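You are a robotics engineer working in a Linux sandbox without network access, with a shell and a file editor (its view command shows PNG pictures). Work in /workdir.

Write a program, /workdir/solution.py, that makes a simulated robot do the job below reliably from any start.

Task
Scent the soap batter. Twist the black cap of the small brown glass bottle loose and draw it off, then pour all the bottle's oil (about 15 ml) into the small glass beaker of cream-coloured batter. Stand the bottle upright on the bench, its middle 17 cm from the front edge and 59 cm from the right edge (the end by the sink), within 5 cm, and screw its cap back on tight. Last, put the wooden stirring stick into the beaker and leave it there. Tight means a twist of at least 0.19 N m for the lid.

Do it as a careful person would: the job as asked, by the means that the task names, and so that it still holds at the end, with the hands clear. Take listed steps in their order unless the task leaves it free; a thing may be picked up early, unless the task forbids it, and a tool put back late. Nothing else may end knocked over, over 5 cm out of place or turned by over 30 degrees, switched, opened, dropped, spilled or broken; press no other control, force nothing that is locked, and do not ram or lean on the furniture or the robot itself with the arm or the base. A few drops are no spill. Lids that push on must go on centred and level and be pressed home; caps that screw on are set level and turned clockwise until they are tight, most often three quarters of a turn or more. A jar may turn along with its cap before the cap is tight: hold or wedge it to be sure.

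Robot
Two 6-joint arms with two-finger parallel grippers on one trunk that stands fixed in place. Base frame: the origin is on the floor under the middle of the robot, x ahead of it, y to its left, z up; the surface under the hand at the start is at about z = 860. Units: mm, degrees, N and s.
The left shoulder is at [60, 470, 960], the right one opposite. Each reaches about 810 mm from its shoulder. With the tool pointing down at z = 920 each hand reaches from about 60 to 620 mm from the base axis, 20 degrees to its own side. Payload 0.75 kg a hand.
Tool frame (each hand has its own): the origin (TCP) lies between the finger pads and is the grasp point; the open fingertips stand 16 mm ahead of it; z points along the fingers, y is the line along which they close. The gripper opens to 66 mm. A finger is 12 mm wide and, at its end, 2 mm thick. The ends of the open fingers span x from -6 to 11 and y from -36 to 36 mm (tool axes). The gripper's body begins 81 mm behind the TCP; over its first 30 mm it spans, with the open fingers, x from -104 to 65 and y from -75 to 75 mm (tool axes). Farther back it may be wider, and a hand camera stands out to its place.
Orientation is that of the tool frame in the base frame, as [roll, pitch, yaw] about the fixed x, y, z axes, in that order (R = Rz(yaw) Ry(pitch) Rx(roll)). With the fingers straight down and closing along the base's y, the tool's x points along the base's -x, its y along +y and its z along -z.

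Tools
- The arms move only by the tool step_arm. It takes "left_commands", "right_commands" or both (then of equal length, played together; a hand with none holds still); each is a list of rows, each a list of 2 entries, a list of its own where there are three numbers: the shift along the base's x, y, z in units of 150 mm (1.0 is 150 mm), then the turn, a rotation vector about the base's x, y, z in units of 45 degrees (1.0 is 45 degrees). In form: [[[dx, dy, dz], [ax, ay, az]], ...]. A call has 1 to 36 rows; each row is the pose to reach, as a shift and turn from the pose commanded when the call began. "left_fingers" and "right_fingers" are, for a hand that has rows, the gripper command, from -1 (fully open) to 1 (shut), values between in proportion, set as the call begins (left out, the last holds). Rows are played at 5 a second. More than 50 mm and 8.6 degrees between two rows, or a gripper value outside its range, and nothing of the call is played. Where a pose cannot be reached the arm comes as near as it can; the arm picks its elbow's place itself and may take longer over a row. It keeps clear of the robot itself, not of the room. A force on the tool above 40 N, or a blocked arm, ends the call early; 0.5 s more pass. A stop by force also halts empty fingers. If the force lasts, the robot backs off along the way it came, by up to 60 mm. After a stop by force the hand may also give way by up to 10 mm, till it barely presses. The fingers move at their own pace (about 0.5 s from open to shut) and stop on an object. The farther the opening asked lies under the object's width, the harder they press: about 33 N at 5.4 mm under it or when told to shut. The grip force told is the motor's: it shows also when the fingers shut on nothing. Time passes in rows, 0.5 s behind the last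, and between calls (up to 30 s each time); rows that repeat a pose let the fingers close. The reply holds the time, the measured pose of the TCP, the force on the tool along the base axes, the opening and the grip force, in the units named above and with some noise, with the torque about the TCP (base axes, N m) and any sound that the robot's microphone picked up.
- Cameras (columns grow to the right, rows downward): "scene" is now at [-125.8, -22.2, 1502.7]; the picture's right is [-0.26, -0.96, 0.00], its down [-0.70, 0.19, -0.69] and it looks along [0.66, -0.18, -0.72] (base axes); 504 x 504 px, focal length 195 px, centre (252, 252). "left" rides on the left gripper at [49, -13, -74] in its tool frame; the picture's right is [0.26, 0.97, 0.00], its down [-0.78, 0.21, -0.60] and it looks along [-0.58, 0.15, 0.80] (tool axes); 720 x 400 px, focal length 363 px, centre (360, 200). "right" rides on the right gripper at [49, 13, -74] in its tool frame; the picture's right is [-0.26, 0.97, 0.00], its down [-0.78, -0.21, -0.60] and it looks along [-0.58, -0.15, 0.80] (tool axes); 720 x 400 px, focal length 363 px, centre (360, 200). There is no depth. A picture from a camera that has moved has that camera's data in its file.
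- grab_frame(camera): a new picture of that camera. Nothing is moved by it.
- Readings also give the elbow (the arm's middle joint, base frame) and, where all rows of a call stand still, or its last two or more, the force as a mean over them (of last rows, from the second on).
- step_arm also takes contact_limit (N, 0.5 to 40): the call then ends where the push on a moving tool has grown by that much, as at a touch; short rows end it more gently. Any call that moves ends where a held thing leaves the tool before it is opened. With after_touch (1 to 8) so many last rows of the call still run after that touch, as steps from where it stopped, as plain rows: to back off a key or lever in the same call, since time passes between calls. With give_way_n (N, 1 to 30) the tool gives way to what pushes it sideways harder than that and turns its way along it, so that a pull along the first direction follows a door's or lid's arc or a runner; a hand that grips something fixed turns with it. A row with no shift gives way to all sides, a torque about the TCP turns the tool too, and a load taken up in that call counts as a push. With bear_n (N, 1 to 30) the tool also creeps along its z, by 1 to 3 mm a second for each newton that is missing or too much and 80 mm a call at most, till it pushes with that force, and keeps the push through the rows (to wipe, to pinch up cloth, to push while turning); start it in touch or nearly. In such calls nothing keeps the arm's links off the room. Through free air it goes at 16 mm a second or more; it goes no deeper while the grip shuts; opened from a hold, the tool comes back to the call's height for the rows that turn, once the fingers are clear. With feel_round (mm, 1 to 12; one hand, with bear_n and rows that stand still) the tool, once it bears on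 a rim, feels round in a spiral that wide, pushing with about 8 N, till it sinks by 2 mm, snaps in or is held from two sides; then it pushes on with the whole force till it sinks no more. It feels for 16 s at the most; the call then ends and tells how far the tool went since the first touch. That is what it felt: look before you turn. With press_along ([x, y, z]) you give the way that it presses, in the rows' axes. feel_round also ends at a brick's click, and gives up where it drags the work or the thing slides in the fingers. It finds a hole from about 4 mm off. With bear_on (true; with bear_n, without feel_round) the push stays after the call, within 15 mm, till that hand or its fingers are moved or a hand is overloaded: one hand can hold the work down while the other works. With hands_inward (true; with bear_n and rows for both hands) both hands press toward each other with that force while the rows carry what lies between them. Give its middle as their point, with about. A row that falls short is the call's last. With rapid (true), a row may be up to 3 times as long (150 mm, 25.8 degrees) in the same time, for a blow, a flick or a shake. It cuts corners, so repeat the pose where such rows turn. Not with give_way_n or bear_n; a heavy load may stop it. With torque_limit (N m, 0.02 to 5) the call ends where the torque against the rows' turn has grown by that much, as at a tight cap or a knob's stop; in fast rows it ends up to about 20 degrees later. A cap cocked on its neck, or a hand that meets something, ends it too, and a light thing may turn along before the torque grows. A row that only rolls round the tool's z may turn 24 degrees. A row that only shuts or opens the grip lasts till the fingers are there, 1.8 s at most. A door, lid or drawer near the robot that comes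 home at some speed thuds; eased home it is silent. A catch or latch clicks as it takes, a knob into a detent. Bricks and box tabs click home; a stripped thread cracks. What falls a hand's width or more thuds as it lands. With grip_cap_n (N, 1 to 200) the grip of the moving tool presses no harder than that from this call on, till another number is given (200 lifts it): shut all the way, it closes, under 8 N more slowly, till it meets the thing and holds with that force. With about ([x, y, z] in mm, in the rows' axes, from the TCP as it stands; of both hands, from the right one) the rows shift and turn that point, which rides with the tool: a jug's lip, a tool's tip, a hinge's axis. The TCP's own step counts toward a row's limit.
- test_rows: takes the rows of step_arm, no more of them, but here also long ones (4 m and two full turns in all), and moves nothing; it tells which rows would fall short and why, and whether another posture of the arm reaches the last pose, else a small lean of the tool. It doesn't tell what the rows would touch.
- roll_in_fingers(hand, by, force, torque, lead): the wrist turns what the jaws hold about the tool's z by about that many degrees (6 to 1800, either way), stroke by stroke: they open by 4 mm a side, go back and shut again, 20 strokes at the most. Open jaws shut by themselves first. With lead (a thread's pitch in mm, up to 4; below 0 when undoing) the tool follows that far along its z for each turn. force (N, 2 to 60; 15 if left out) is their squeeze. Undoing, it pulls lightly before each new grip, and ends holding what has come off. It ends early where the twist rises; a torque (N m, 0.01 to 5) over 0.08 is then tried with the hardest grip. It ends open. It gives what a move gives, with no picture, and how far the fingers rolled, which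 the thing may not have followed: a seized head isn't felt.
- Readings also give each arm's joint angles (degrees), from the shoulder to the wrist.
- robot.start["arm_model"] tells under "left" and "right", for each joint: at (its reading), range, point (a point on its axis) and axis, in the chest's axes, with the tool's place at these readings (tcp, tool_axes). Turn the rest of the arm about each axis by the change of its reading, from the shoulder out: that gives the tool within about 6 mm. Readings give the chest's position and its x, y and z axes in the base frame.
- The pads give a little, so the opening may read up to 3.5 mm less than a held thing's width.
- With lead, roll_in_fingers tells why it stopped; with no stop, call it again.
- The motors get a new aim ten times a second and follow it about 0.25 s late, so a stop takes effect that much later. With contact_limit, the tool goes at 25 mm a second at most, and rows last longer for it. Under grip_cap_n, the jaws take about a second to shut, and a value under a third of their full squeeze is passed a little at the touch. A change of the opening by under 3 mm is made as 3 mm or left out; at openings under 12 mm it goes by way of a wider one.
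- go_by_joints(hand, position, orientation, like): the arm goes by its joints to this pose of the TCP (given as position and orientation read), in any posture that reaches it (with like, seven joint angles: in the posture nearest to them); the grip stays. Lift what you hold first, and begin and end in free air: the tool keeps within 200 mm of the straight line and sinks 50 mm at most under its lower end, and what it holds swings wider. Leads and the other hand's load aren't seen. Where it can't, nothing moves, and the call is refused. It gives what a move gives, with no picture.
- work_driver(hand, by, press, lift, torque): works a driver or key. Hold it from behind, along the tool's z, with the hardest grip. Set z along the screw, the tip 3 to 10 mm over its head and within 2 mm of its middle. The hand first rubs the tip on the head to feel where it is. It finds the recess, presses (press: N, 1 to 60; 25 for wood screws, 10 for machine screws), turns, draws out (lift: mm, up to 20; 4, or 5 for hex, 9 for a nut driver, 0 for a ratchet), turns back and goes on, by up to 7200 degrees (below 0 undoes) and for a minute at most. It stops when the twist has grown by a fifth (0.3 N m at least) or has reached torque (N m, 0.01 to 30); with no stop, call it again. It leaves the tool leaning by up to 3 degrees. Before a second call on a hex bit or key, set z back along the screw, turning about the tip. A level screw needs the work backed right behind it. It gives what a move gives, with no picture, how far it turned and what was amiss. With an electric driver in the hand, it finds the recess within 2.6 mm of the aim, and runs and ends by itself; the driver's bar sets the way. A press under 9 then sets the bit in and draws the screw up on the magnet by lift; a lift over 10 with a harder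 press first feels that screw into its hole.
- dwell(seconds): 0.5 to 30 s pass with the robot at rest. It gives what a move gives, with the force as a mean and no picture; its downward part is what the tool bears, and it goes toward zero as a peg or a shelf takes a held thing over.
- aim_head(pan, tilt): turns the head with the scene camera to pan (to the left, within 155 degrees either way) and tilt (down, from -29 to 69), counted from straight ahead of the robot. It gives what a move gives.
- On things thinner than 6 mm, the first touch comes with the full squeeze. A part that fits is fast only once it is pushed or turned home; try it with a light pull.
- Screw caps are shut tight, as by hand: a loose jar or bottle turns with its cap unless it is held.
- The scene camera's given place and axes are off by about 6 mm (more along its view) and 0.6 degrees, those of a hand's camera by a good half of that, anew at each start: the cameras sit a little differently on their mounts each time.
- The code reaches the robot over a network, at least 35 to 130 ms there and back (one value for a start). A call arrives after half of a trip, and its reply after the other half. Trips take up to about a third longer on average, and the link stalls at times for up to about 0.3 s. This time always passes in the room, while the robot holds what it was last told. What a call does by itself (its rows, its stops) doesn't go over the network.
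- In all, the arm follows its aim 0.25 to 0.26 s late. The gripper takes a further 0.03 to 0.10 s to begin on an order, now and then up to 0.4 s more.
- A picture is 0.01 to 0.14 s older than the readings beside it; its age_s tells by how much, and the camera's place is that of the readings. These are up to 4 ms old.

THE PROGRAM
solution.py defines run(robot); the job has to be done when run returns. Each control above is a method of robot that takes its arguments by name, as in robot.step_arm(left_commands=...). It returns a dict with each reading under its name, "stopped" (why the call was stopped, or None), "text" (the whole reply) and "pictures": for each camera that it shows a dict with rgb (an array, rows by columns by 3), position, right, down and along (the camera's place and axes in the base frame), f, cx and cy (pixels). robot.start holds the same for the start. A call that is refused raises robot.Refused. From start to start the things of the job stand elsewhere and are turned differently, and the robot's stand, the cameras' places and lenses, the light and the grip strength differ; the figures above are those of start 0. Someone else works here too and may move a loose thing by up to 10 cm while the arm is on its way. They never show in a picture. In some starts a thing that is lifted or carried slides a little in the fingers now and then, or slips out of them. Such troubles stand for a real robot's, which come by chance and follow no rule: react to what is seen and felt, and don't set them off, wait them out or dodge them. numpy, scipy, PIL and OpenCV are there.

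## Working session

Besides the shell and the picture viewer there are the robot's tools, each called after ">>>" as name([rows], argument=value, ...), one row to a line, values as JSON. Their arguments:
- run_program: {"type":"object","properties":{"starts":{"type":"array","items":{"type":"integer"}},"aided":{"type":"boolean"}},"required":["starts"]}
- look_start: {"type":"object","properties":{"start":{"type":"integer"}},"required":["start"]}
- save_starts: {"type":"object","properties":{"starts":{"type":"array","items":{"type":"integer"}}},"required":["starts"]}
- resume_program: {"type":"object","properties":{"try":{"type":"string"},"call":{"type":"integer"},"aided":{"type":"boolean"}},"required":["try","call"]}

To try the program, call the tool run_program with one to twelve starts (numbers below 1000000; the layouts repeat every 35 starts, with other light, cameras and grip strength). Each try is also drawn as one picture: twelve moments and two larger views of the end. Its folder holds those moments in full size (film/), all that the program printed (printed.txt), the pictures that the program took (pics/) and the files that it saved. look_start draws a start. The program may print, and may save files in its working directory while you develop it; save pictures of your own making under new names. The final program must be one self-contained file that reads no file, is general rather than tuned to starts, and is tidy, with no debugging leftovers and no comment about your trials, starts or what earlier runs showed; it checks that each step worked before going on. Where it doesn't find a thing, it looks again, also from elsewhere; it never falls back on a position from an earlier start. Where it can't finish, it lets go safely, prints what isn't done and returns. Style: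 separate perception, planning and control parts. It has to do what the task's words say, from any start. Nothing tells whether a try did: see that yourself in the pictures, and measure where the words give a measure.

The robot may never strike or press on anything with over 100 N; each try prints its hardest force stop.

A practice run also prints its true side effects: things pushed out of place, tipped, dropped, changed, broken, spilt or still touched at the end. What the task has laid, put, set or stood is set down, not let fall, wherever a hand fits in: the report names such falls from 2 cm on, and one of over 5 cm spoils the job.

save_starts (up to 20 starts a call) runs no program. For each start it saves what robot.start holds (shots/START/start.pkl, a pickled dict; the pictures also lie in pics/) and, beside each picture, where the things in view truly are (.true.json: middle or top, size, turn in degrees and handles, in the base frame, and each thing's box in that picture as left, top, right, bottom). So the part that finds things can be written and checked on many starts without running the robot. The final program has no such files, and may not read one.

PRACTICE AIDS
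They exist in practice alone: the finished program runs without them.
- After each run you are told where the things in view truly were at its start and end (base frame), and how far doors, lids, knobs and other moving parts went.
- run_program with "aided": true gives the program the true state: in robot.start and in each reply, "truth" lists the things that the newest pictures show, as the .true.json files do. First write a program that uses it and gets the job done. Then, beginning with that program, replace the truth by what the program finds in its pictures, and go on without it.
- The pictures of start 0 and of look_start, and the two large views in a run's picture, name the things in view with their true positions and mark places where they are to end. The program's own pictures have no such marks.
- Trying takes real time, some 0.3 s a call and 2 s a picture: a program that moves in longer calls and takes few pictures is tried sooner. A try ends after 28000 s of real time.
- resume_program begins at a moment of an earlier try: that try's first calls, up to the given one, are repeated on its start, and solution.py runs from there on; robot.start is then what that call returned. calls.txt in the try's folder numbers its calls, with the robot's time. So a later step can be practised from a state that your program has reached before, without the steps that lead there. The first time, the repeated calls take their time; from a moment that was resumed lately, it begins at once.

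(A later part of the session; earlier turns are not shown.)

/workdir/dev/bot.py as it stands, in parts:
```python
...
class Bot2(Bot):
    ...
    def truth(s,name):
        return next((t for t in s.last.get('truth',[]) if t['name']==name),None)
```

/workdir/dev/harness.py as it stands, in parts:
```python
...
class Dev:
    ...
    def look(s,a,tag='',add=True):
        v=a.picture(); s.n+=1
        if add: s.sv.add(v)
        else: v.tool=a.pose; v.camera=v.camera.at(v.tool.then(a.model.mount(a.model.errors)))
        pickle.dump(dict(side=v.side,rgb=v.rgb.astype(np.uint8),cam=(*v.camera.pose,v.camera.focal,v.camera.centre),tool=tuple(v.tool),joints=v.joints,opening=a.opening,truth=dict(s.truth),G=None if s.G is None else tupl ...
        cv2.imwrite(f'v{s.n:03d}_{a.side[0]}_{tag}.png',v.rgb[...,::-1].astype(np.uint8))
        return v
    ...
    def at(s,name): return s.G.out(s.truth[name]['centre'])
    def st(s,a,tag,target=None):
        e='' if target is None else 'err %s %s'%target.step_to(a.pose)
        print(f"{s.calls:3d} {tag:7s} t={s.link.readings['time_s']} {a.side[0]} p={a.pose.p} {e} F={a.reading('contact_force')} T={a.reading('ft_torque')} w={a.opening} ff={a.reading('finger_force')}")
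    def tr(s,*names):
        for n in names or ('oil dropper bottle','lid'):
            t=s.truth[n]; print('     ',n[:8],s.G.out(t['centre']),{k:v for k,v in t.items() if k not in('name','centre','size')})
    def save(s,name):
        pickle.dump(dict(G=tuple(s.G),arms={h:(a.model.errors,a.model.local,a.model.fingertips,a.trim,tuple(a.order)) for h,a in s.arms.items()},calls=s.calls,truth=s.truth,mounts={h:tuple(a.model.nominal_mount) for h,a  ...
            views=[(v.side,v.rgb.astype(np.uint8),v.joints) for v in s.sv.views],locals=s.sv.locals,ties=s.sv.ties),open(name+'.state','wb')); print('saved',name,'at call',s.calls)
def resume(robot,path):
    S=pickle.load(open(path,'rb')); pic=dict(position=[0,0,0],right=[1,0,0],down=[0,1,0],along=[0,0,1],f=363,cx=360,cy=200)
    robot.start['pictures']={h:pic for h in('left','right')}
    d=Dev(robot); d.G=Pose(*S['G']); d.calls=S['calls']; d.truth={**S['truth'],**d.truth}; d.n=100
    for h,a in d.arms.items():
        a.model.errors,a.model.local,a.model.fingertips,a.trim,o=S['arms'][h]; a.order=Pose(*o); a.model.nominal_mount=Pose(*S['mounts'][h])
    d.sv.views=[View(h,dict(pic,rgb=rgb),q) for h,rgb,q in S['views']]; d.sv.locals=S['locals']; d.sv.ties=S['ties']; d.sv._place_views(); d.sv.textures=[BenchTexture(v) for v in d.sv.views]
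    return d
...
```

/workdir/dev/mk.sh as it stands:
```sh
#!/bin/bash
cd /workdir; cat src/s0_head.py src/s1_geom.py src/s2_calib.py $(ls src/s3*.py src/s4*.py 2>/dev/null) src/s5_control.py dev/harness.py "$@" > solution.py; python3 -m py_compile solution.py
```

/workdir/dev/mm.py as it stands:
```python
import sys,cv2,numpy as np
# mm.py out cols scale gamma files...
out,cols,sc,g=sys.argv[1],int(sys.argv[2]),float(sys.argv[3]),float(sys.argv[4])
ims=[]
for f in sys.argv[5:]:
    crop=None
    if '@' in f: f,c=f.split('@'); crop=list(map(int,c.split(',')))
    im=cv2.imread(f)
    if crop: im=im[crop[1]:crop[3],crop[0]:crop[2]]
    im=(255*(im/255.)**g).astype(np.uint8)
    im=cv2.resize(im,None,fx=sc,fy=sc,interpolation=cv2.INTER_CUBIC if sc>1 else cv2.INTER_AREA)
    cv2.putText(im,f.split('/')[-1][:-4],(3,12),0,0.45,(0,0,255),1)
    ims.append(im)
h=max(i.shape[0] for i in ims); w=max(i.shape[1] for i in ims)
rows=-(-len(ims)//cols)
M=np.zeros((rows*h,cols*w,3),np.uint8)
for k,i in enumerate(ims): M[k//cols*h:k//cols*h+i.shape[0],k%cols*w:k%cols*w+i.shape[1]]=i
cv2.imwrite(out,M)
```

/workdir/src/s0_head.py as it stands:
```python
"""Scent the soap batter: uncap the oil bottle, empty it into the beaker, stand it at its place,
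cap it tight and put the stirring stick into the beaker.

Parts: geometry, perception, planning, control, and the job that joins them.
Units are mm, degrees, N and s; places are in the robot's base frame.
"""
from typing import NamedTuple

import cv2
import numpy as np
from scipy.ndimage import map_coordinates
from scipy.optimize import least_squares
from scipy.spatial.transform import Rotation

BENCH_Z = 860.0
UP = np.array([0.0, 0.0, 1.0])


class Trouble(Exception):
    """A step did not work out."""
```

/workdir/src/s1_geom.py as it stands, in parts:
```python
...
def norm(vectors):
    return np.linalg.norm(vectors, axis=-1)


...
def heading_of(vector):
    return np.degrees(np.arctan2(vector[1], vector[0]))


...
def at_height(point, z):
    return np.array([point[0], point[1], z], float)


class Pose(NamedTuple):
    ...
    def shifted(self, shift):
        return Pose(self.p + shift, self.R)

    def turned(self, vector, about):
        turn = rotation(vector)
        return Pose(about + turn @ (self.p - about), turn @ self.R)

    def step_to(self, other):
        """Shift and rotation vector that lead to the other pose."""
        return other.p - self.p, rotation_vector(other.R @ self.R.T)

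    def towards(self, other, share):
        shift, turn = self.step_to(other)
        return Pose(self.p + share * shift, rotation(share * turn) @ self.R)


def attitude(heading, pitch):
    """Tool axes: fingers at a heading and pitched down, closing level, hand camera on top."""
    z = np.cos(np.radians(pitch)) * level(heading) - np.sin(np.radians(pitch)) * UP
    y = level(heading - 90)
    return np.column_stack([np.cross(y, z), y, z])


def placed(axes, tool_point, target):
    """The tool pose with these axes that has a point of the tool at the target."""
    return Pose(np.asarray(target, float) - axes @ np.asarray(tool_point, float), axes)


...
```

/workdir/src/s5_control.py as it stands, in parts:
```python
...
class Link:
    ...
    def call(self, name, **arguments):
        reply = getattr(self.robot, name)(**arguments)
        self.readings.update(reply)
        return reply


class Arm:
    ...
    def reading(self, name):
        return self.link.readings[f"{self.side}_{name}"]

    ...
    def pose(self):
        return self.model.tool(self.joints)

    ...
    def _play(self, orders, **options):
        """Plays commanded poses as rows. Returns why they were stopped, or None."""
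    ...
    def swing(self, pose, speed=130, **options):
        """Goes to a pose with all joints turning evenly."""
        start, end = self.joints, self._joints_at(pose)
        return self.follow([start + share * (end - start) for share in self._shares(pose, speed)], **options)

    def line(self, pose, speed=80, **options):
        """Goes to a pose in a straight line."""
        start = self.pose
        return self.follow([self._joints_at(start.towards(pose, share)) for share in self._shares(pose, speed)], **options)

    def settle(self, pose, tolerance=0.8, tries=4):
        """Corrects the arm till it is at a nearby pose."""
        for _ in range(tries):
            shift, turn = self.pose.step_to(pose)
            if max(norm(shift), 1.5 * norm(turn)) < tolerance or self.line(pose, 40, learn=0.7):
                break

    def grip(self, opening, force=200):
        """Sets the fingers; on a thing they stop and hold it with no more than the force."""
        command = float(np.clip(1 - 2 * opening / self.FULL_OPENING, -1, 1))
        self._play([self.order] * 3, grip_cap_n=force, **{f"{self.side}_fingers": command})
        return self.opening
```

>>> run_program(starts=[0], aided=true)

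```text
start 0: the program ran to its end; ended at 88 s after 63 calls; force stops 0; side effects: scent is still touched; picture: runs/008_start0/film.png
truly, at the start (base frame, mm): oil dropper bottle middle [330.0, 140.0, 900.0], turned -60.0 degrees; batter beaker middle [485.0, -28.0, 907.0], turned 55.0 degrees; soap bench top [675.0, 550.0, 860.0], turned -90.0 degrees; stirring stick middle [720.0, -280.0, 959.0], turned -90.0 degrees; lid middle [330.0, 140.0, 934.0], turned -60.0 degrees; soap mould middle [525.0, -150.0, 878.0], turned -90.0 degrees; kitchen scale tare button middle [524.0, 95.0, 879.0], slid to -0.0 (shut 0.0, open 2.0); rubber stamp middle [520.0, -280.0, 899.0], turned -90.0 degrees
truly, at the end (base frame, mm): oil dropper bottle middle [329.0, 140.0, 900.0], turned -60.0 degrees; batter beaker middle [485.0, -28.0, 907.0], turned 55.0 degrees; stirring stick middle [720.0, -280.0, 959.0], turned -90.0 degrees; lid middle [329.0, 140.0, 935.0], turned -60.0 degrees; kitchen scale middle [610.0, 150.0, 869.0], turned -90.0 degrees; fresh calendula soap bar middle [520.0, 375.0, 872.0], turned -96.0 degrees; soap mould middle [525.0, -150.0, 878.0], turned -90.0 degrees; fresh lavender soap bar middle [525.0, 500.0, 872.0], turned -86.0 degrees; pink pigment pump middle [753.0, 51.0, 1004.0], slid to -0.0 (shut 0.0, open 13.0); measuring jug middle [720.0, -50.0, 932.0], turned 110.0 degrees; pink pigment bottle middle [765.0, 45.0, 916.0], turned -115.0 degrees; soap mould middle [630.0, -190.0, 878.0], turned -90.0 degrees
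truly, parts that move: kitchen scale tare button slides from 0 (shut) to 2 (open) mm: -0 at the start, -0 to -0 on the way, -0 at the end; pink pigment pump slides from 0 (shut) to 13 (open) mm: -0 at the start, -0 to -0 on the way, -0 at the end; press lever turns from 0 (shut) to 90 (open) degrees: -0 at the start, -0 to -0 on the way, -0 at the end; press ram slides from 0 (shut) to 38 (open) mm: -0 at the start, -0 to -0 on the way, -0 at the end
0.0
112
 32 pre     t=66.2 r p=[273.9 103.4 933.2] err [-0.4  0.1  0.6] [-0.1 -0.1 -0. ] F=[0.9, -3.1, -2.5] T=[0.22, 0.06, 0.38] w=66.0 ff=0.1
 33 in      t=68.6 r p=[320.4 135.4 890.6] err [-0.3 -0.4 -0.8] [-0.1  0.1 -0.3] F=[-0.8, -5.2, -3.3] T=[0.13, -0.03, 0.24] w=66.0 ff=0.1
 34 in      t=70.0 r p=[320.8 135.5 891.3] err [ 0.1 -0.3 -0.1] [ 0.  -0.  -0.2] F=[-0.4, -1.6, -0.9] T=[-0.16, 0.04, -0.25] w=66.0 ff=0.0
45
 35 in      t=70.0 r p=[320.4 135.5 891.6] err [-0.3 -0.3  0.1] [ 0.  -0.1 -0.2] F=[-0.4, -1.6, -0.9] T=[-0.16, 0.04, -0.25] w=66.0 ff=0.0
      oil drop [327.9 140.9 900. ] {'yaw': -60.0, 'tilt': 0, 'foot_top_z': [860.0, 940.0]}
      lid [327.9 140.9 934. ] {'yaw': -60.0, 'tilt': 0, 'foot_top_z': [925.0, 943.0]}
 36 shut    t=71.8 r p=[320.1 136.3 892. ] err [-0.6  0.5  0.5] [ 0.4 -0.1 -0.1] F=[1.6, 7.5, 0.1] T=[-0.05, 0.02, -0.1] w=30.6 ff=33.1
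69
      oil drop [327.9 141.9 900. ] {'yaw': -60.0, 'tilt': 0, 'foot_top_z': [860.0, 940.0]}
      lid [327.9 141.9 935. ] {'yaw': -60.0, 'tilt': 0, 'foot_top_z': [925.0, 944.0]}
[[ 0.4 -0.2  1.6  0.1  2.8  2.7]
 [ 0.3 -0.1 -2.3 -4.2 -1.9 -1.8]]
 39 up      t=76.8 l p=[ 327.6  142.2 1012.7] err [ 0.8  1.2 -0.3] [ 0.1 -0.1  0. ] F=[-1.6, 2.0, -3.4] T=[-0.22, -0.04, -0.01] w=66.0 ff=0.1
 40 up      t=78.2 l p=[ 326.9  141.5 1013.2] err [0.1 0.5 0.2] [ 0.2 -0.1  0. ] F=[-0.6, 2.2, -3.3] T=[-0.13, 0.02, -0.03] w=66.0 ff=0.1
101
 43 up      t=81.5 l p=[ 326.9  141.4 1012.6] err [ 0.2  0.4 -0.4] [ 0.1 -0.  -0. ] F=[0.5, -1.5, 0.6] T=[0.13, -0.06, -0.03] w=66.0 ff=0.1
saved above at call 43
30 -60 every row is in reach
30 -40 every row is in reach
30 -20 every row is in reach
30 0 every row is in reach
30 20 every row is in reach
30 40 every row is in reach
30 60 every row is in reach
0 -60 every row is in reach
0 -40 every row is in reach
0 -20 every row is in reach
0 0 every row is in reach
0 20 every row is in reach
0 40 every row is in reach
0 60 every row is in reach
 44 down    t=85.5 l p=[325.9 141.7 942.4] err [-0.8  0.7 -0.6] [ 0.3  0.3 -0.1] F=[-0.8, 2.2, -2.5] T=[-0.01, 0.13, 0.0] w=66.0 ff=0.0
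 45 down    t=86.9 l p=[326.8 140.9 942.5] err [ 0.1 -0.1 -0.5] [ 0.1 -0.   0.3] F=[7.1, -7.1, 2.8] T=[0.21, 0.25, -0.01] w=66.0 ff=0.0
35
      oil drop [326.9 140.9 900. ] {'yaw': -60.0, 'tilt': 0, 'foot_top_z': [860.0, 940.0]}
      lid [326.9 140.9 935. ] {'yaw': -60.0, 'tilt': 0, 'foot_top_z': [926.0, 944.0]}
[[ 0.  -0.6  2.1  0.7  0.5  0.3]
 [-0.2 -0.  -0.5  1.  -0.8 -2.5]]
saved down at call 63
```

```bash
cd /workdir; head -22 runs/008_start0/printed.txt | cut -c1-220; cd runs/008_start0; ls . film | tr '\n' ' '; cd ../..; python3 dev/mm.py v/a.png 2 1 0.8 runs/008_start0/v01[1-6]*.png
```

```text
[58.5 21.3 59.2  0.  99.6 58.4] [ 299.6   77.3 1068.8] 0
[52.1  1.3 92.9  1.5 75.8 -8.2] [ 302.5  150.4 1039.5] 44
[ 56.   26.2  57.2  -6.3 102.2 -56. ] [ 343.7   99.6 1035. ] 111
[ 48.5  22.8  65.9   1.7  90.9 -98.8] [ 373.   116.3 1021.8] 104
[  56.4   18.4   69.    -9.3   87.4 -116. ] [ 350.3  100.3 1045. ] 113
[ 60.6  28.7  47.   -0.1 104.4  60.7] [ 299.9  -46.  1068.6] 98
[ 55.   38.2  32.6   4.6 105.8 128.2] [ 352.3  -30.6 1052.8] 171
[  65.1   11.8   83.5  -13.9   57.6 -148.3] [ 314.9  -24.3 1036.3] 217
[ 84.3  19.7  88.7 -52.8  58.3 -65.3] [ 248.6   24.  1000.2] 110
[ 77.4  10.6 114.8 -90.5  26.8 -89.4] [261.7   5.1 971. ] 199
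left [ 0.5  0.1 -0.1 -1.5  0.3  1.8 -0.6  0.7  0.3  2.7 -3.5 -1.5 -0.3  0.4 -0. ] [  3.4 -11.4  99.5]
right [ 0.2  0.3 -0.5 -0.7  0.8 -1.3  0.6 -0.7  1.7 -3.6 -2.   5.2 -0.2  0.3  0. ] [  0.3 -13.2  89.9]
[0, 50, 112, 112, 119, 98, 170, 211, 101, 201]
gauge -0.08 [-2.1  0.8  0. ] rms 0.43 scale 0.9972
saved survey at call 25
 26 pre     t=58.4 r p=[273.6 103.9 952.7] err [-0.7  0.6  0.1] [-0.   0.2 -0.2] F=[3.0, 10.5, 0.5] T=[-0.06, 0.1, -0.04] w=66.0 ff=0.0
 30 pre     t=64.3 r p=[273.9 103.7 933.1] err [-0.5  0.3  0.5] [0.2 0.2 0. ] F=[2.2, 6.7, -0.6] T=[0.09, 0.11, 0.09] w=66.0 ff=0.0
112
 32 pre     t=66.2 r p=[273.9 103.4 933.2] err [-0.4  0.1  0.6] [-0.1 -0.1 -0. ] F=[0.9, -3.1, -2.5] T=[0.22, 0.06, 0.38] w=66.0 ff=0.1
 33 in      t=68.6 r p=[320.4 135.4 890.6] err [-0.3 -0.4 -0.8] [-0.1  0.1 -0.3] F=[-0.8, -5.2, -3.3] T=[0.13, -0.03, 0.24] w=66.0 ff=0.1
 34 in      t=70.0 r p=[320.8 135.5 891.3] err [ 0.1 -0.3 -0.1] [ 0.  -0.  -0.2] F=[-0.4, -1.6, -0.9] T=[-0.16, 0.04, -0.25] w=66.0 ff=0.0
45
.: above.state calls.txt down.state film film.png pics printed.txt solution.py survey.state v001_l_s.pkl v001_l_s.png v002_l_s.pkl v002_l_s.png v003_l_s.pkl v003_l_s.png v004_l_s.pkl v004_l_s.png v005_l_s.pkl v005_l_s.png v006_r_s.pkl v006_r_s.png v007_r_s.pkl v007_r_s.png v008_r_s.pkl v008_r_s.png v009_r_s.pkl v009_r_s.png v010_r_s.pkl v010_r_s.png v011_r_pre.pkl v011_r_pre.png v012_r_in.pkl v012_r_in.png v013_r_shut.pkl v013_r_shut.png v014_l_up.pkl v014_l_up.png v015_l_down.pkl v015_l_down.png v016_r_down.pkl v016_r_down.png v017_l_x.pkl v017_l_x.png  film: 00_0s.png 01_7s.png 02_21s.png 03_28s.png 04_41s.png 05_48s.png 06_64s.png 07_70s.png 08_75s.png 09_80s.png 10_88s.png 11_88s.png 
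```

View /workdir/v/a.png

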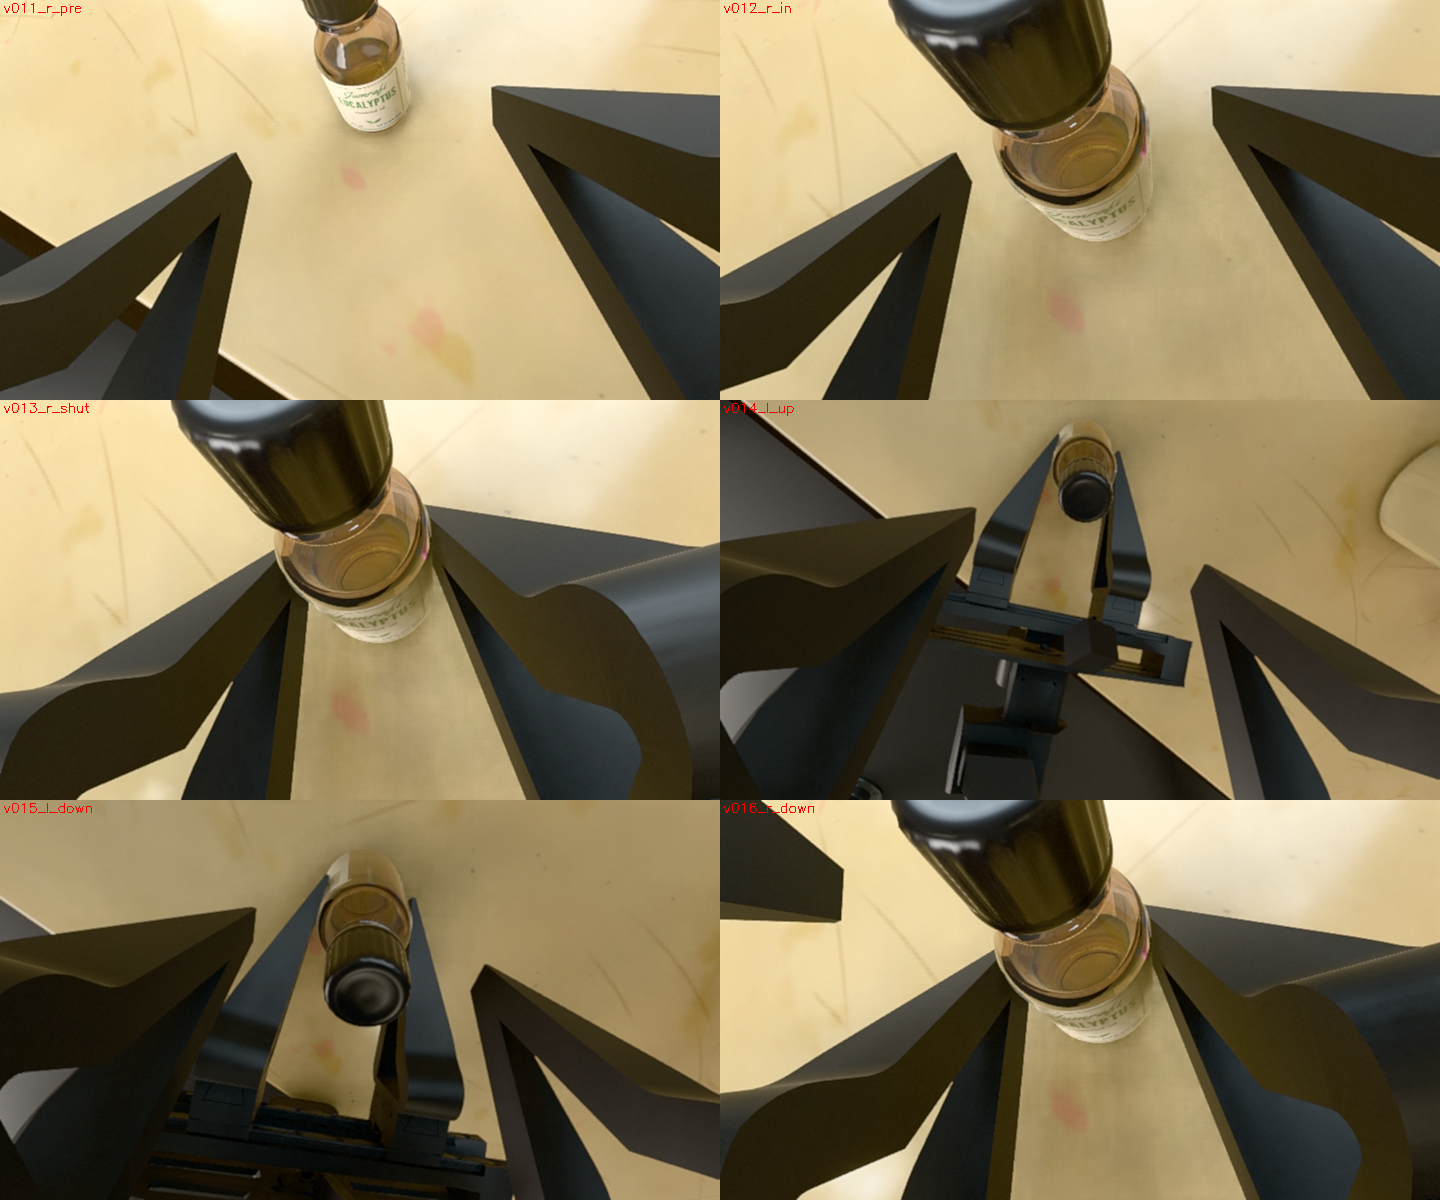

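```bash
cd /workdir; cat > dev/x2.py <<'E'
def run(robot):
    d=resume(robot,'/workdir/runs/008_start0/down.state'); L,R=d.L,d.R
    top=placed(attitude(35,90),[1.5,0,0],at_height(d.at('lid'),943))
    L.grip(34); r0=R.pose
    for sg in (1,-1):
        for yaw in range(15,91,15):
            t=top.turned([0,0,sg*yaw],top.p); L.line(t); d.st(L,str(sg*yaw),t); print('       right',*r0.step_to(R.pose),R.reading('contact_force'))
            if norm(t.step_to(L.pose)[1])>1.5 or norm(t.step_to(L.pose)[0])>3: break
        d.look(L,'y',False); d.look(R,'y',False)
        L.line(top); L.settle(top)
E
dev/mk.sh dev/x2.py
```

```text
(no output)
```

>>> resume_program(try="008_start0", call=63, aided=true)

```text
start 0: the program ran to its end; ended at 131 s after 22 calls; force stops 0; side effects: scent is still touched; picture: runs/009_start0/film.png
truly, at the start (base frame, mm): oil dropper bottle middle [330.0, 140.0, 900.0], turned -60.0 degrees; batter beaker middle [485.0, -28.0, 907.0], turned 55.0 degrees; soap bench top [675.0, 550.0, 860.0], turned -90.0 degrees; stirring stick middle [720.0, -280.0, 959.0], turned -90.0 degrees; lid middle [330.0, 140.0, 934.0], turned -60.0 degrees; soap mould middle [525.0, -150.0, 878.0], turned -90.0 degrees; kitchen scale tare button middle [524.0, 95.0, 879.0], slid to -0.0 (shut 0.0, open 2.0); rubber stamp middle [520.0, -280.0, 899.0], turned -90.0 degrees
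truly, at the end (base frame, mm): oil dropper bottle middle [328.0, 141.0, 902.0], turned -60.0 degrees; batter beaker middle [485.0, -28.0, 907.0], turned 55.0 degrees; stirring stick middle [720.0, -280.0, 959.0], turned -90.0 degrees; lid middle [328.0, 141.0, 936.0], turned -60.0 degrees; kitchen scale middle [610.0, 150.0, 869.0], turned -90.0 degrees; fresh calendula soap bar middle [520.0, 375.0, 872.0], turned -96.0 degrees; soap mould middle [525.0, -150.0, 878.0], turned -90.0 degrees; fresh lavender soap bar middle [525.0, 500.0, 872.0], turned -86.0 degrees; pink pigment pump middle [753.0, 51.0, 1004.0], slid to -0.0 (shut 0.0, open 13.0); measuring jug middle [720.0, -50.0, 932.0], turned 110.0 degrees; pink pigment bottle middle [765.0, 45.0, 916.0], turned -115.0 degrees; soap mould middle [630.0, -190.0, 878.0], turned -90.0 degrees
truly, parts that move: kitchen scale tare button slides from 0 (shut) to 2 (open) mm: -0 at the start, -0 to -0 on the way, -0 at the end; pink pigment pump slides from 0 (shut) to 13 (open) mm: -0 at the start, -0 to -0 on the way, -0 at the end; press lever turns from 0 (shut) to 90 (open) degrees: -0 at the start, -0 to -0 on the way, -0 at the end; press ram slides from 0 (shut) to 38 (open) mm: -0 at the start, -0 to -0 on the way, -0 at the end
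 65 15      t=92.5 l p=[325.9 139.9 942.7] err [ 0.2 -0.1 -0.3] [ 0.1 -0.2 -0.3] F=[-0.3, 1.3, -2.0] T=[-0.05, -0.14, -0.02] w=33.9 ff=0.1
       right [0.1 0.1 0.2] [ 0.1  0.  -0. ] [-0.1, -1.1, -0.3]
 66 30      t=94.7 l p=[326.  140.7 942.9] err [ 0.3  0.7 -0.1] [0.1 0.  0.2] F=[0.9, -0.4, -1.5] T=[0.02, 0.15, -0.01] w=33.9 ff=0.1
       right [-0.  -0.   0.3] [ 0.1  0.  -0. ] [-0.1, -1.6, -0.2]
 67 45      t=96.8 l p=[325.6 138.9 943.2] err [-0.1 -1.1  0.2] [-0.2 -0.  -0.1] F=[7.4, -8.1, 2.8] T=[0.23, 0.3, 0.03] w=33.9 ff=0.1
       right [0.1 0.1 0.4] [ 0.  0. -0.] [-1.1, -0.1, 0.0]
 68 60      t=99.0 l p=[325.2 141.8 942.5] err [-0.5  1.8 -0.5] [ 0.4  0.2 -0.1] F=[-0.9, 1.3, -0.8] T=[0.24, 0.05, -0.04] w=33.9 ff=0.0
       right [0.2 0.1 0.5] [ 0.1  0.1 -0. ] [0.7, 0.0, -0.7]
 69 75      t=101.2 l p=[325.9 141.9 942.9] err [ 0.2  1.9 -0.1] [ 0.3  0.1 -0.9] F=[-1.6, 4.9, -2.3] T=[-0.46, -0.18, -0.12] w=33.9 ff=0.0
       right [ 6.  -2.9 -0. ] [ 0.5  0.5 -1.3] [0.8, -4.9, -0.3]
 70 90      t=103.4 l p=[327.3 144.1 943.3] err [1.5 4.1 0.3] [ 0.7 -0.1 -3.1] F=[-1.0, 8.1, 1.2] T=[-1.08, -0.55, -0.73] w=33.6 ff=0.2
       right [12.2 -6.3 -0.3] [ 1.2  1.2 -2.6] [2.9, -9.8, 0.4]
 78 -15     t=118.0 l p=[324.8 139.7 943.2] err [-0.9 -0.3  0.2] [-0.2  0.2 -0.2] F=[3.1, -4.0, 1.5] T=[0.2, 0.26, 0.05] w=33.9 ff=0.1
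       right [ 1.2 -0.4  0.9] [ 0.1  0.2 -0.4] [0.4, -0.1, -0.9]
 79 -30     t=120.2 l p=[326.1 140.  943.1] err [0.4 0.  0.1] [-0.  -0.1  0.3] F=[2.7, -4.4, 0.7] T=[0.12, 0.03, 0.06] w=34.2 ff=0.5
       right [-0.8  0.4  1.2] [-0.1  0.1 -0. ] [-1.3, 0.6, -0.2]
 80 -45     t=122.4 l p=[328.4 140.3 943.2] err [2.7 0.3 0.2] [-0.4 -0.3  1.2] F=[3.5, -2.6, -1.3] T=[-0.19, 0.15, 0.29] w=34.2 ff=0.3
       right [-8.3  3.5  1.1] [-0.3 -0.2  1. ] [-3.8, 2.2, -0.4]
 81 -60     t=124.8 l p=[329.8 141.4 944.1] err [4.1 1.4 1.1] [-0.3 -0.4  1.4] F=[-0.3, 3.5, -4.6] T=[-0.27, 0.23, 0.45] w=33.9 ff=0.0
       right [-13.9   6.    0.8] [-0.6 -0.4  1.8] [-6.2, 2.2, 0.4]
```

```bash
cd /workdir; python3 - <<'E'
s=open('src/s5_control.py').read()
s=s.replace('''    def grip(self''','''    def roll(self, angle, advance=0.0, speed=60, **options):
        """Turns the last joint alone by an angle about the tool's z, advancing along it."""
        axis, rows = self.order.R[:, 2], int(abs(angle) / (speed / 5)) + 1
        end = self.order.turned(angle * axis, self.order.p).shifted(advance * axis)
        return self._play([self.order.towards(end, (k + 1) / rows) for k in range(rows)], **options)

    def press(self, shift, **options):
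        """Shifts the command alone: against something that holds, the arm pushes 1 to 2 N for each mm."""
        return self._play([self.order.shifted(share * np.asarray(shift)) for share in (0.5, 1, 1)], **options)

    def grip(self''')
open('src/s5_control.py','w').write(s)
E
cat > dev/x3.py <<'E'
def run(robot):
    d=resume(robot,'/workdir/runs/008_start0/down.state'); L,R=d.L,d.R
    R.press([0,0,-4]); d.st(R,'press'); d.look(L,'y',False); d.tr()
    top=placed(attitude(20,90),[1,0,0],at_height(d.at('lid'),943))
    L.grip(36); L.line(top); L.settle(top); r0=R.pose
    def s(tag):
        d.link.call('grab_frame',camera='left'); b,l=d.truth['oil dropper bottle'],d.truth['lid']
        print(tag,'L',L.pose.p,round(heading_of(L.pose.R[:,0]),1),'T',L.reading('ft_torque')[2],'Fz',L.reading('contact_force')[2],'w',L.opening,'R',R.pose.p-r0.p,'B',b['centre'],b['yaw'],b['tilt'],'C',l['centre'],l['yaw'],l['tilt'])
    for k in range(8):
        L.grip(0); s('shut')
        if k==0:
            for j in range(5): L.roll(-2,speed=10); s('  2')
            L.roll(-55,-.5)
        else: L.roll(-65,-.5)
        s('turned'); d.look(R,'t',False); d.save(f'turn{k}')
        L.grip(36); L.roll(65)
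E
dev/mk.sh dev/x3.py
```

```text
(no output)
```

>>> resume_program(try="008_start0", call=63, aided=true)

```text
start 0: the program ran to its end; ended at 176 s after 72 calls; force stops 0; side effects: scent is still touched; picture: runs/010_start0/film.png
truly, at the start (base frame, mm): oil dropper bottle middle [330.0, 140.0, 900.0], turned -60.0 degrees; batter beaker middle [485.0, -28.0, 907.0], turned 55.0 degrees; soap bench top [675.0, 550.0, 860.0], turned -90.0 degrees; stirring stick middle [720.0, -280.0, 959.0], turned -90.0 degrees; lid middle [330.0, 140.0, 934.0], turned -60.0 degrees; soap mould middle [525.0, -150.0, 878.0], turned -90.0 degrees; kitchen scale tare button middle [524.0, 95.0, 879.0], slid to -0.0 (shut 0.0, open 2.0); rubber stamp middle [520.0, -280.0, 899.0], turned -90.0 degrees
truly, at the end (base frame, mm): oil dropper bottle middle [330.0, 140.0, 900.0], turned -60.0 degrees; batter beaker middle [485.0, -28.0, 907.0], turned 55.0 degrees; stirring stick middle [720.0, -280.0, 959.0], turned -90.0 degrees; lid middle [330.0, 140.0, 938.0], turned 96.0 degrees; kitchen scale tare button middle [524.0, 95.0, 879.0], slid to -0.0 (shut 0.0, open 2.0); kitchen scale middle [610.0, 150.0, 869.0], turned -90.0 degrees; fresh calendula soap bar middle [520.0, 375.0, 872.0], turned -96.0 degrees; soap mould middle [525.0, -150.0, 878.0], turned -90.0 degrees; fresh lavender soap bar middle [525.0, 500.0, 872.0], turned -86.0 degrees; pink pigment pump middle [753.0, 51.0, 1004.0], slid to -0.0 (shut 0.0, open 13.0); measuring jug middle [720.0, -50.0, 932.0], turned 110.0 degrees; pink pigment bottle middle [765.0, 45.0, 916.0], turned -115.0 degrees; soap mould middle [630.0, -190.0, 878.0], turned -90.0 degrees
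truly, parts that move: kitchen scale tare button slides from 0 (shut) to 2 (open) mm: -0 at the start, -0 to -0 on the way, -0 at the end; pink pigment pump slides from 0 (shut) to 13 (open) mm: -0 at the start, -0 to -0 on the way, -0 at the end
1.1 943.1] 26.0 T -0.34 Fz 0.4 w 22.2 R [0.1 0.1 0.1] B [330.0, 141.0, 901.0] -60.0 1 C [330.0, 140.0, 935.0] -54.0 1
  2 L [327.  141.1 943.1] 28.3 T -0.31 Fz -0.1 w 22.2 R [0.1 0.1 0.1] B [330.0, 141.0, 901.0] -60.0 1 C [330.0, 140.0, 935.0] -52.0 1
turned L [327.2 141.1 943.3] 84.7 T -0.02 Fz 0.8 w 22.2 R [0.2 0.2 0.1] B [330.0, 140.0, 900.0] -60.0 1 C [330.0, 140.0, 935.0] 4.0 1
saved turn0 at call 84
shut L [326.9 141.2 943.6] 20.0 T 0.02 Fz -0.4 w 22.5 R [-0.   0.4  0.2] B [330.0, 141.0, 900.0] -60.0 1 C [330.0, 140.0, 936.0] 4.0 1
turned L [327.  141.1 944.2] 84.4 T -0.06 Fz 0.0 w 22.5 R [ 0.2  0.2 -0.1] B [330.0, 141.0, 900.0] -60.0 1 C [330.0, 140.0, 936.0] 68.0 1
saved turn1 at call 91
shut L [326.9 140.9 944.4] 19.8 T 0.0 Fz 0.3 w 22.2 R [ 0.4  0.2 -0. ] B [330.0, 141.0, 900.0] -60.0 1 C [330.0, 140.0, 936.0] 68.0 1
turned L [327.3 141.  944.9] 84.5 T 0.01 Fz 3.3 w 22.2 R [ 0.4  0.2 -0.1] B [330.0, 141.0, 900.0] -60.0 1 C [330.0, 140.0, 937.0] 133.0 1
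saved turn2 at call 98
shut L [326.4 140.6 945.1] 20.1 T -0.03 Fz 0.6 w 22.5 R [ 0.5  0.1 -0. ] B [330.0, 140.0, 900.0] -60.0 1 C [330.0, 140.0, 937.0] 132.0 1
turned L [327.  140.3 945.7] 84.2 T -0.07 Fz 0.5 w 22.5 R [ 0.2  0.1 -0.1] B [330.0, 141.0, 900.0] -60.0 0 C [330.0, 141.0, 937.0] -164.0 1
saved turn3 at call 105
shut L [326.9 140.4 945.9] 19.9 T -0.01 Fz -0.2 w 22.2 R [ 0.5 -0.1 -0. ] B [330.0, 140.0, 900.0] -60.0 1 C [331.0, 140.0, 937.0] -164.0 1
turned L [327.1 140.4 946.2] 84.5 T -0.07 Fz 0.2 w 22.2 R [ 0.3 -0.  -0. ] B [330.0, 140.0, 900.0] -60.0 1 C [330.0, 140.0, 938.0] -99.0 1
saved turn4 at call 112
shut L [326.8 140.9 946.6] 20.1 T -0.01 Fz 0.2 w 22.5 R [ 0.5 -0.1 -0. ] B [330.0, 140.0, 900.0] -60.0 1 C [331.0, 140.0, 938.0] -98.0 0
turned L [326.4 140.5 946.8] 84.6 T -0.02 Fz 0.6 w 22.5 R [-0.3  0.3 -0. ] B [329.0, 141.0, 900.0] -60.0 1 C [330.0, 141.0, 938.0] -33.0 0
saved turn5 at call 119
shut L [326.3 140.7 947. ] 19.9 T -0.04 Fz 0.1 w 22.2 R [-0.1  0.2 -0. ] B [330.0, 141.0, 900.0] -60.0 1 C [330.0, 140.0, 938.0] -33.0 1
turned L [326.9 140.7 947.1] 84.5 T -0.04 Fz 0.5 w 22.2 R [-0.   0.2 -0. ] B [330.0, 140.0, 900.0] -60.0 1 C [330.0, 141.0, 938.0] 31.0 1
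saved turn6 at call 126
shut L [326.6 140.5 947.5] 19.9 T -0.01 Fz 0.6 w 22.5 R [-0.   0.1 -0. ] B [330.0, 140.0, 900.0] -60.0 1 C [330.0, 140.0, 938.0] 32.0 1
turned L [327.  140.7 947.6] 84.5 T -0.08 Fz 1.0 w 22.5 R [ 0.1  0.1 -0. ] B [330.0, 140.0, 900.0] -60.0 1 C [330.0, 140.0, 938.0] 96.0 1
saved turn7 at call 133
```

```bash
cd /workdir; head -10 runs/010_start0/printed.txt | cut -c1-200; python3 dev/mm.py v/a.png 3 0.9 0.7 runs/010_start0/v10[2-9]*r_t.png@120,0,520,260
```

```text
 64 press   t=90.1 r p=[320.2 136.1 892.7]  F=[-0.8, -0.3, 1.4] T=[-0.2, 0.01, -0.29] w=30.6 ff=33.1
      oil drop [327.9 140.9 901. ] {'yaw': -60.0, 'tilt': 1, 'foot_top_z': [861.0, 941.0]}
      lid [327.9 140.9 935. ] {'yaw': -60.0, 'tilt': 1, 'foot_top_z': [926.0, 944.0]}
shut L [327.1 140.8 942.8] 20.1 T -0.01 Fz 0.0 w 22.2 R [ 0.2 -0.2 -0.1] B [330.0, 140.0, 900.0] -60.0 1 C [330.0, 140.0, 935.0] -60.0 1
  2 L [327.1 140.9 942.8] 20.4 T -0.27 Fz -0.8 w 22.2 R [ 0.2 -0.1 -0.1] B [330.0, 140.0, 900.0] -60.0 1 C [330.0, 140.0, 935.0] -60.0 1
  2 L [327.  141.  942.9] 21.9 T -0.36 Fz -0.8 w 22.2 R [ 0.1 -0.1 -0.1] B [330.0, 140.0, 900.0] -60.0 1 C [330.0, 140.0, 935.0] -58.0 1
  2 L [327.  141.1 943. ] 24.2 T -0.41 Fz 0.0 w 22.2 R [ 0.1 -0.   0. ] B [330.0, 141.0, 901.0] -60.0 1 C [330.0, 140.0, 935.0] -56.0 1
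  2 L [327.  141.1 943.1] 26.0 T -0.34 Fz 0.4 w 22.2 R [0.1 0.1 0.1] B [330.0, 141.0, 901.0] -60.0 1 C [330.0, 140.0, 935.0] -54.0 1
  2 L [327.  141.1 943.1] 28.3 T -0.31 Fz -0.1 w 22.2 R [0.1 0.1 0.1] B [330.0, 141.0, 901.0] -60.0 1 C [330.0, 140.0, 935.0] -52.0 1
turned L [327.2 141.1 943.3] 84.7 T -0.02 Fz 0.8 w 22.2 R [0.2 0.2 0.1] B [330.0, 140.0, 900.0] -60.0 1 C [330.0, 140.0, 935.0] 4.0 1[ WARN:0@0.007] global loadsave.cpp:275 findDecoder imread_('runs/010_start0/v10[2-9]*r_t.png'): can't open/read file: check file path/integrity
Traceback (most recent call last):
  File "/workdir/dev/mm.py", line 9, in <module>
    if crop: im=im[crop[1]:crop[3],crop[0]:crop[2]]
                ~~^^^^^^^^^^^^^^^^^^^^^^^^^^^^^^^^^
TypeError: 'NoneType' object is not subscriptable
```

View /workdir/v/a.png

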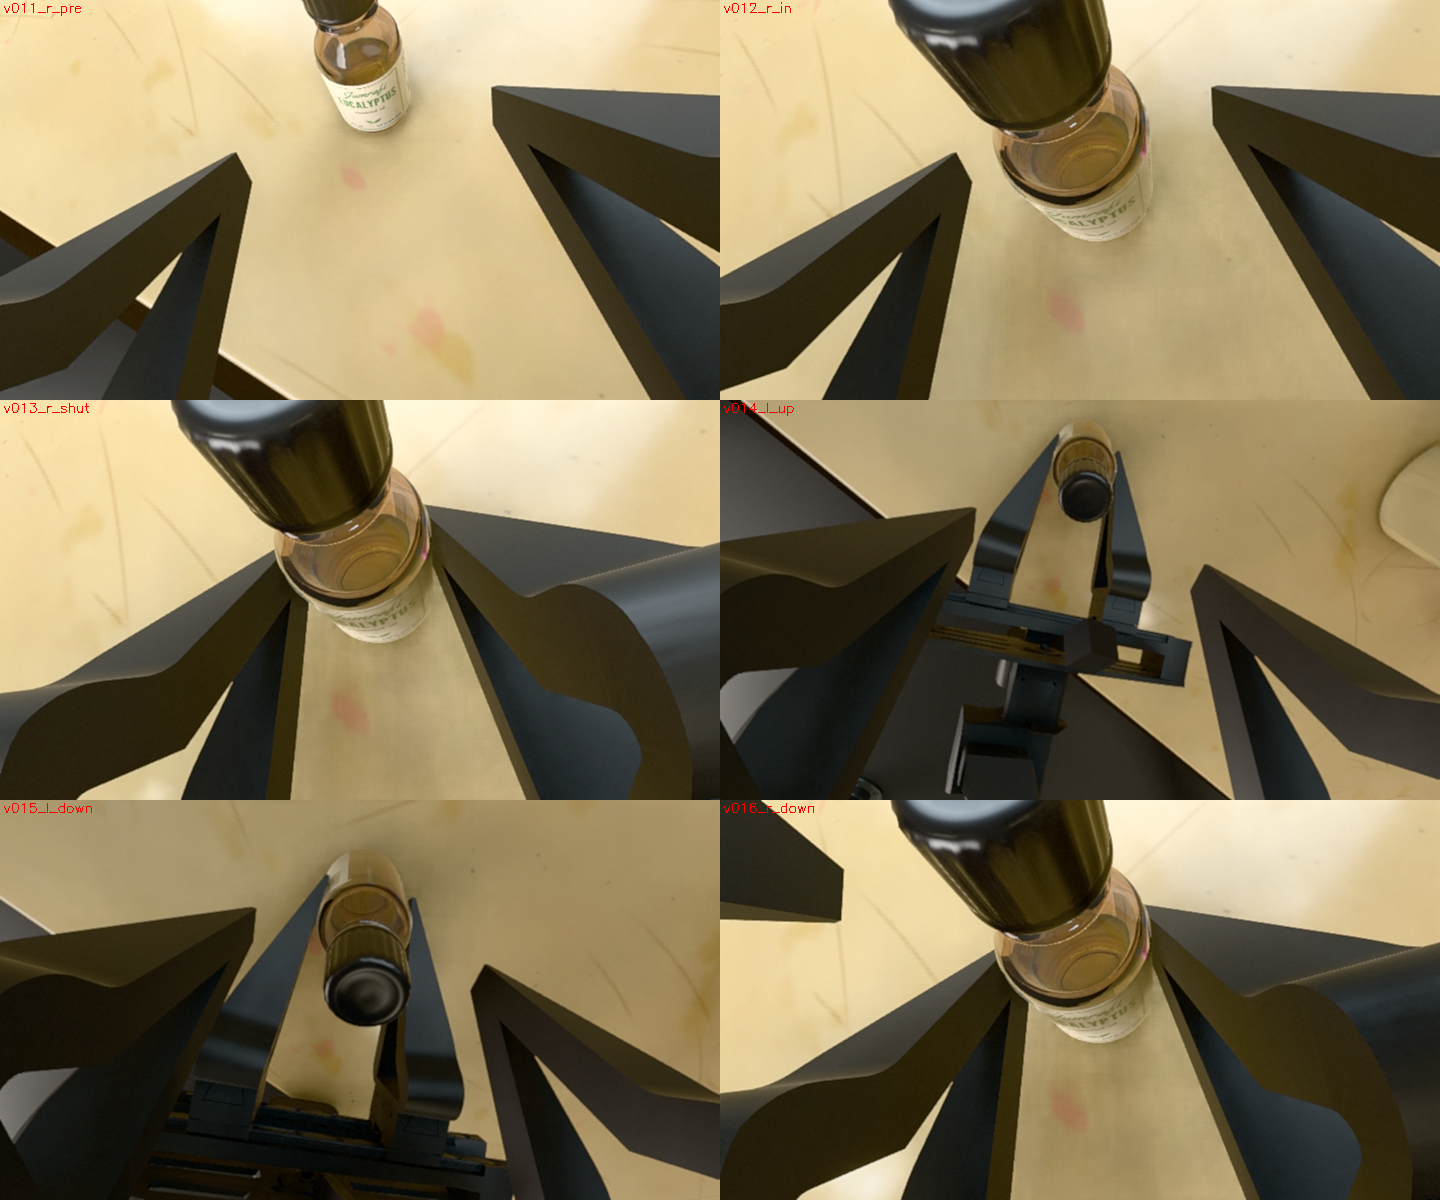

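```bash
cd /workdir; cat > dev/x4.py <<'E'
def run(robot):
    d=resume(robot,'/workdir/runs/010_start0/turn2.state'); L,R=d.L,d.R; r0=R.pose
    def s(tag):
        d.link.call('grab_frame',camera='left'); b,l=d.truth['oil dropper bottle'],d.truth['lid']
        print(tag,'L',L.pose.p,'Fz',L.reading('contact_force')[2],'w',L.opening,'R',R.pose.p-r0.p,R.reading('contact_force')[2],'B',b['centre'],b['yaw'],b['tilt'],'C',l['centre'],l['yaw'],l['tilt'])
    for k in range(3,9):
        L.grip(36); L.roll(65); L.grip(0,20); L.roll(-65,-.5); p0=L.pose
        L.line(p0.shifted([0,0,4]),20); s(f'{k+1} pull')
        if d.truth['lid']['centre'][2]-d.truth['oil dropper bottle']['centre'][2]>40: break
        L.line(p0,20); s('  back')
    d.look(R,'a',False); d.look(L,'a',False)
    L.line(p0.shifted([0,0,18]),20); s('up'); d.look(R,'b',False); d.look(L,'b',False)
    L.line(p0.shifted([0,0,60]),40); s('up'); d.look(R,'c',False); d.look(L,'c',False)
    L.line(p0.shifted([0,40,80])); d.look(L,'d',False);  L.swing(p0.shifted([0,170,150])); d.look(L,'e',False)
    d.save('off')
E
dev/mk.sh dev/x4.py
```

```text
(no output)
```

>>> resume_program(try="010_start0", call=98, aided=true)

```text
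start 0: the program ran to its end; ended at 158 s after 28 calls; force stops 0; side effects: scent is still touched; scent/cap is still touched; picture: runs/011_start0/film.png
truly, at the start (base frame, mm): oil dropper bottle middle [330.0, 140.0, 900.0], turned -60.0 degrees; batter beaker middle [485.0, -28.0, 907.0], turned 55.0 degrees; soap bench top [675.0, 550.0, 860.0], turned -90.0 degrees; stirring stick middle [720.0, -280.0, 959.0], turned -90.0 degrees; lid middle [330.0, 140.0, 934.0], turned -60.0 degrees; soap mould middle [525.0, -150.0, 878.0], turned -90.0 degrees; kitchen scale tare button middle [524.0, 95.0, 879.0], slid to -0.0 (shut 0.0, open 2.0); rubber stamp middle [520.0, -280.0, 899.0], turned -90.0 degrees
truly, at the end (base frame, mm): oil dropper bottle middle [330.0, 140.0, 900.0], turned -60.0 degrees; batter beaker middle [485.0, -28.0, 907.0], turned 55.0 degrees; stirring stick middle [720.0, -280.0, 959.0], turned -90.0 degrees; lid middle [329.0, 310.0, 1087.0], turned -98.0 degrees; kitchen scale middle [610.0, 150.0, 869.0], turned -90.0 degrees; fresh calendula soap bar middle [520.0, 375.0, 872.0], turned -96.0 degrees; fresh juniper soap bar middle [625.0, 310.0, 872.0], turned -5.0 degrees; press lever middle [648.0, 430.0, 1174.0], turned to -0.0 degrees (shut 0.0, open 90.0); soap mould middle [525.0, -150.0, 878.0], turned -90.0 degrees; fresh lavender soap bar middle [525.0, 500.0, 872.0], turned -86.0 degrees; press ram middle [660.0, 470.0, 1034.0], slid to -0.0 (shut 0.0, open 38.0); measuring jug middle [720.0, -50.0, 932.0], turned 110.0 degrees; soap mould middle [630.0, -190.0, 878.0], turned -90.0 degrees
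truly, parts that move: kitchen scale tare button slides from 0 (shut) to 2 (open) mm: -0 at the start, -0 to -0 on the way, -0 at the end; pink pigment pump slides from 0 (shut) to 13 (open) mm: -0 at the start, -0 to -0 on the way, -0 at the end; press lever turns from 0 (shut) to 90 (open) degrees: -0 at the start, -0 to -0 on the way, -0 at the end; press ram slides from 0 (shut) to 38 (open) mm: -0 at the start, -0 to -0 on the way, -0 at the end
4 pull L [326.6 141.  947.6] Fz -4.3 w 22.5 R [-0.5  0.9  1.6] 1.3 B [329.0, 141.0, 902.0] -60.0 1 C [330.0, 141.0, 939.0] -163.0 1
  back L [327.1 140.4 946.6] Fz 4.1 w 22.5 R [-0.2  0.2  0.9] 0.7 B [330.0, 141.0, 901.0] -60.0 1 C [331.0, 141.0, 938.0] -163.0 0
5 pull L [327.6 139.7 949.9] Fz 3.1 w 22.5 R [ 0.3 -0.4  0.2] 0.3 B [330.0, 140.0, 900.0] -60.0 1 C [331.0, 140.0, 941.0] -98.0 1
up L [326.8 140.  963.8] Fz 0.4 w 22.5 R [ 0.3 -0.4  0.2] 0.8 B [330.0, 140.0, 900.0] -60.0 1 C [330.0, 140.0, 955.0] -98.0 1
up L [ 327.2  140.6 1006.9] Fz -0.7 w 22.5 R [ 0.3 -0.3  0.2] 0.5 B [330.0, 140.0, 900.0] -60.0 1 C [330.0, 141.0, 998.0] -98.0 1
saved off at call 126
```

```bash
cd /workdir; ls runs/011_start0/*.png | tr '\n' ' '; python3 dev/mm.py v/a.png 4 1.0 0.7 $(for f in runs/011_start0/v1*.png; do echo $f@150,0,530,330; done)
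```

```text
runs/011_start0/film.png runs/011_start0/v101_r_a.png runs/011_start0/v102_l_a.png runs/011_start0/v103_r_b.png runs/011_start0/v104_l_b.png runs/011_start0/v105_r_c.png runs/011_start0/v106_l_c.png runs/011_start0/v107_l_d.png runs/011_start0/v108_l_e.png 
```

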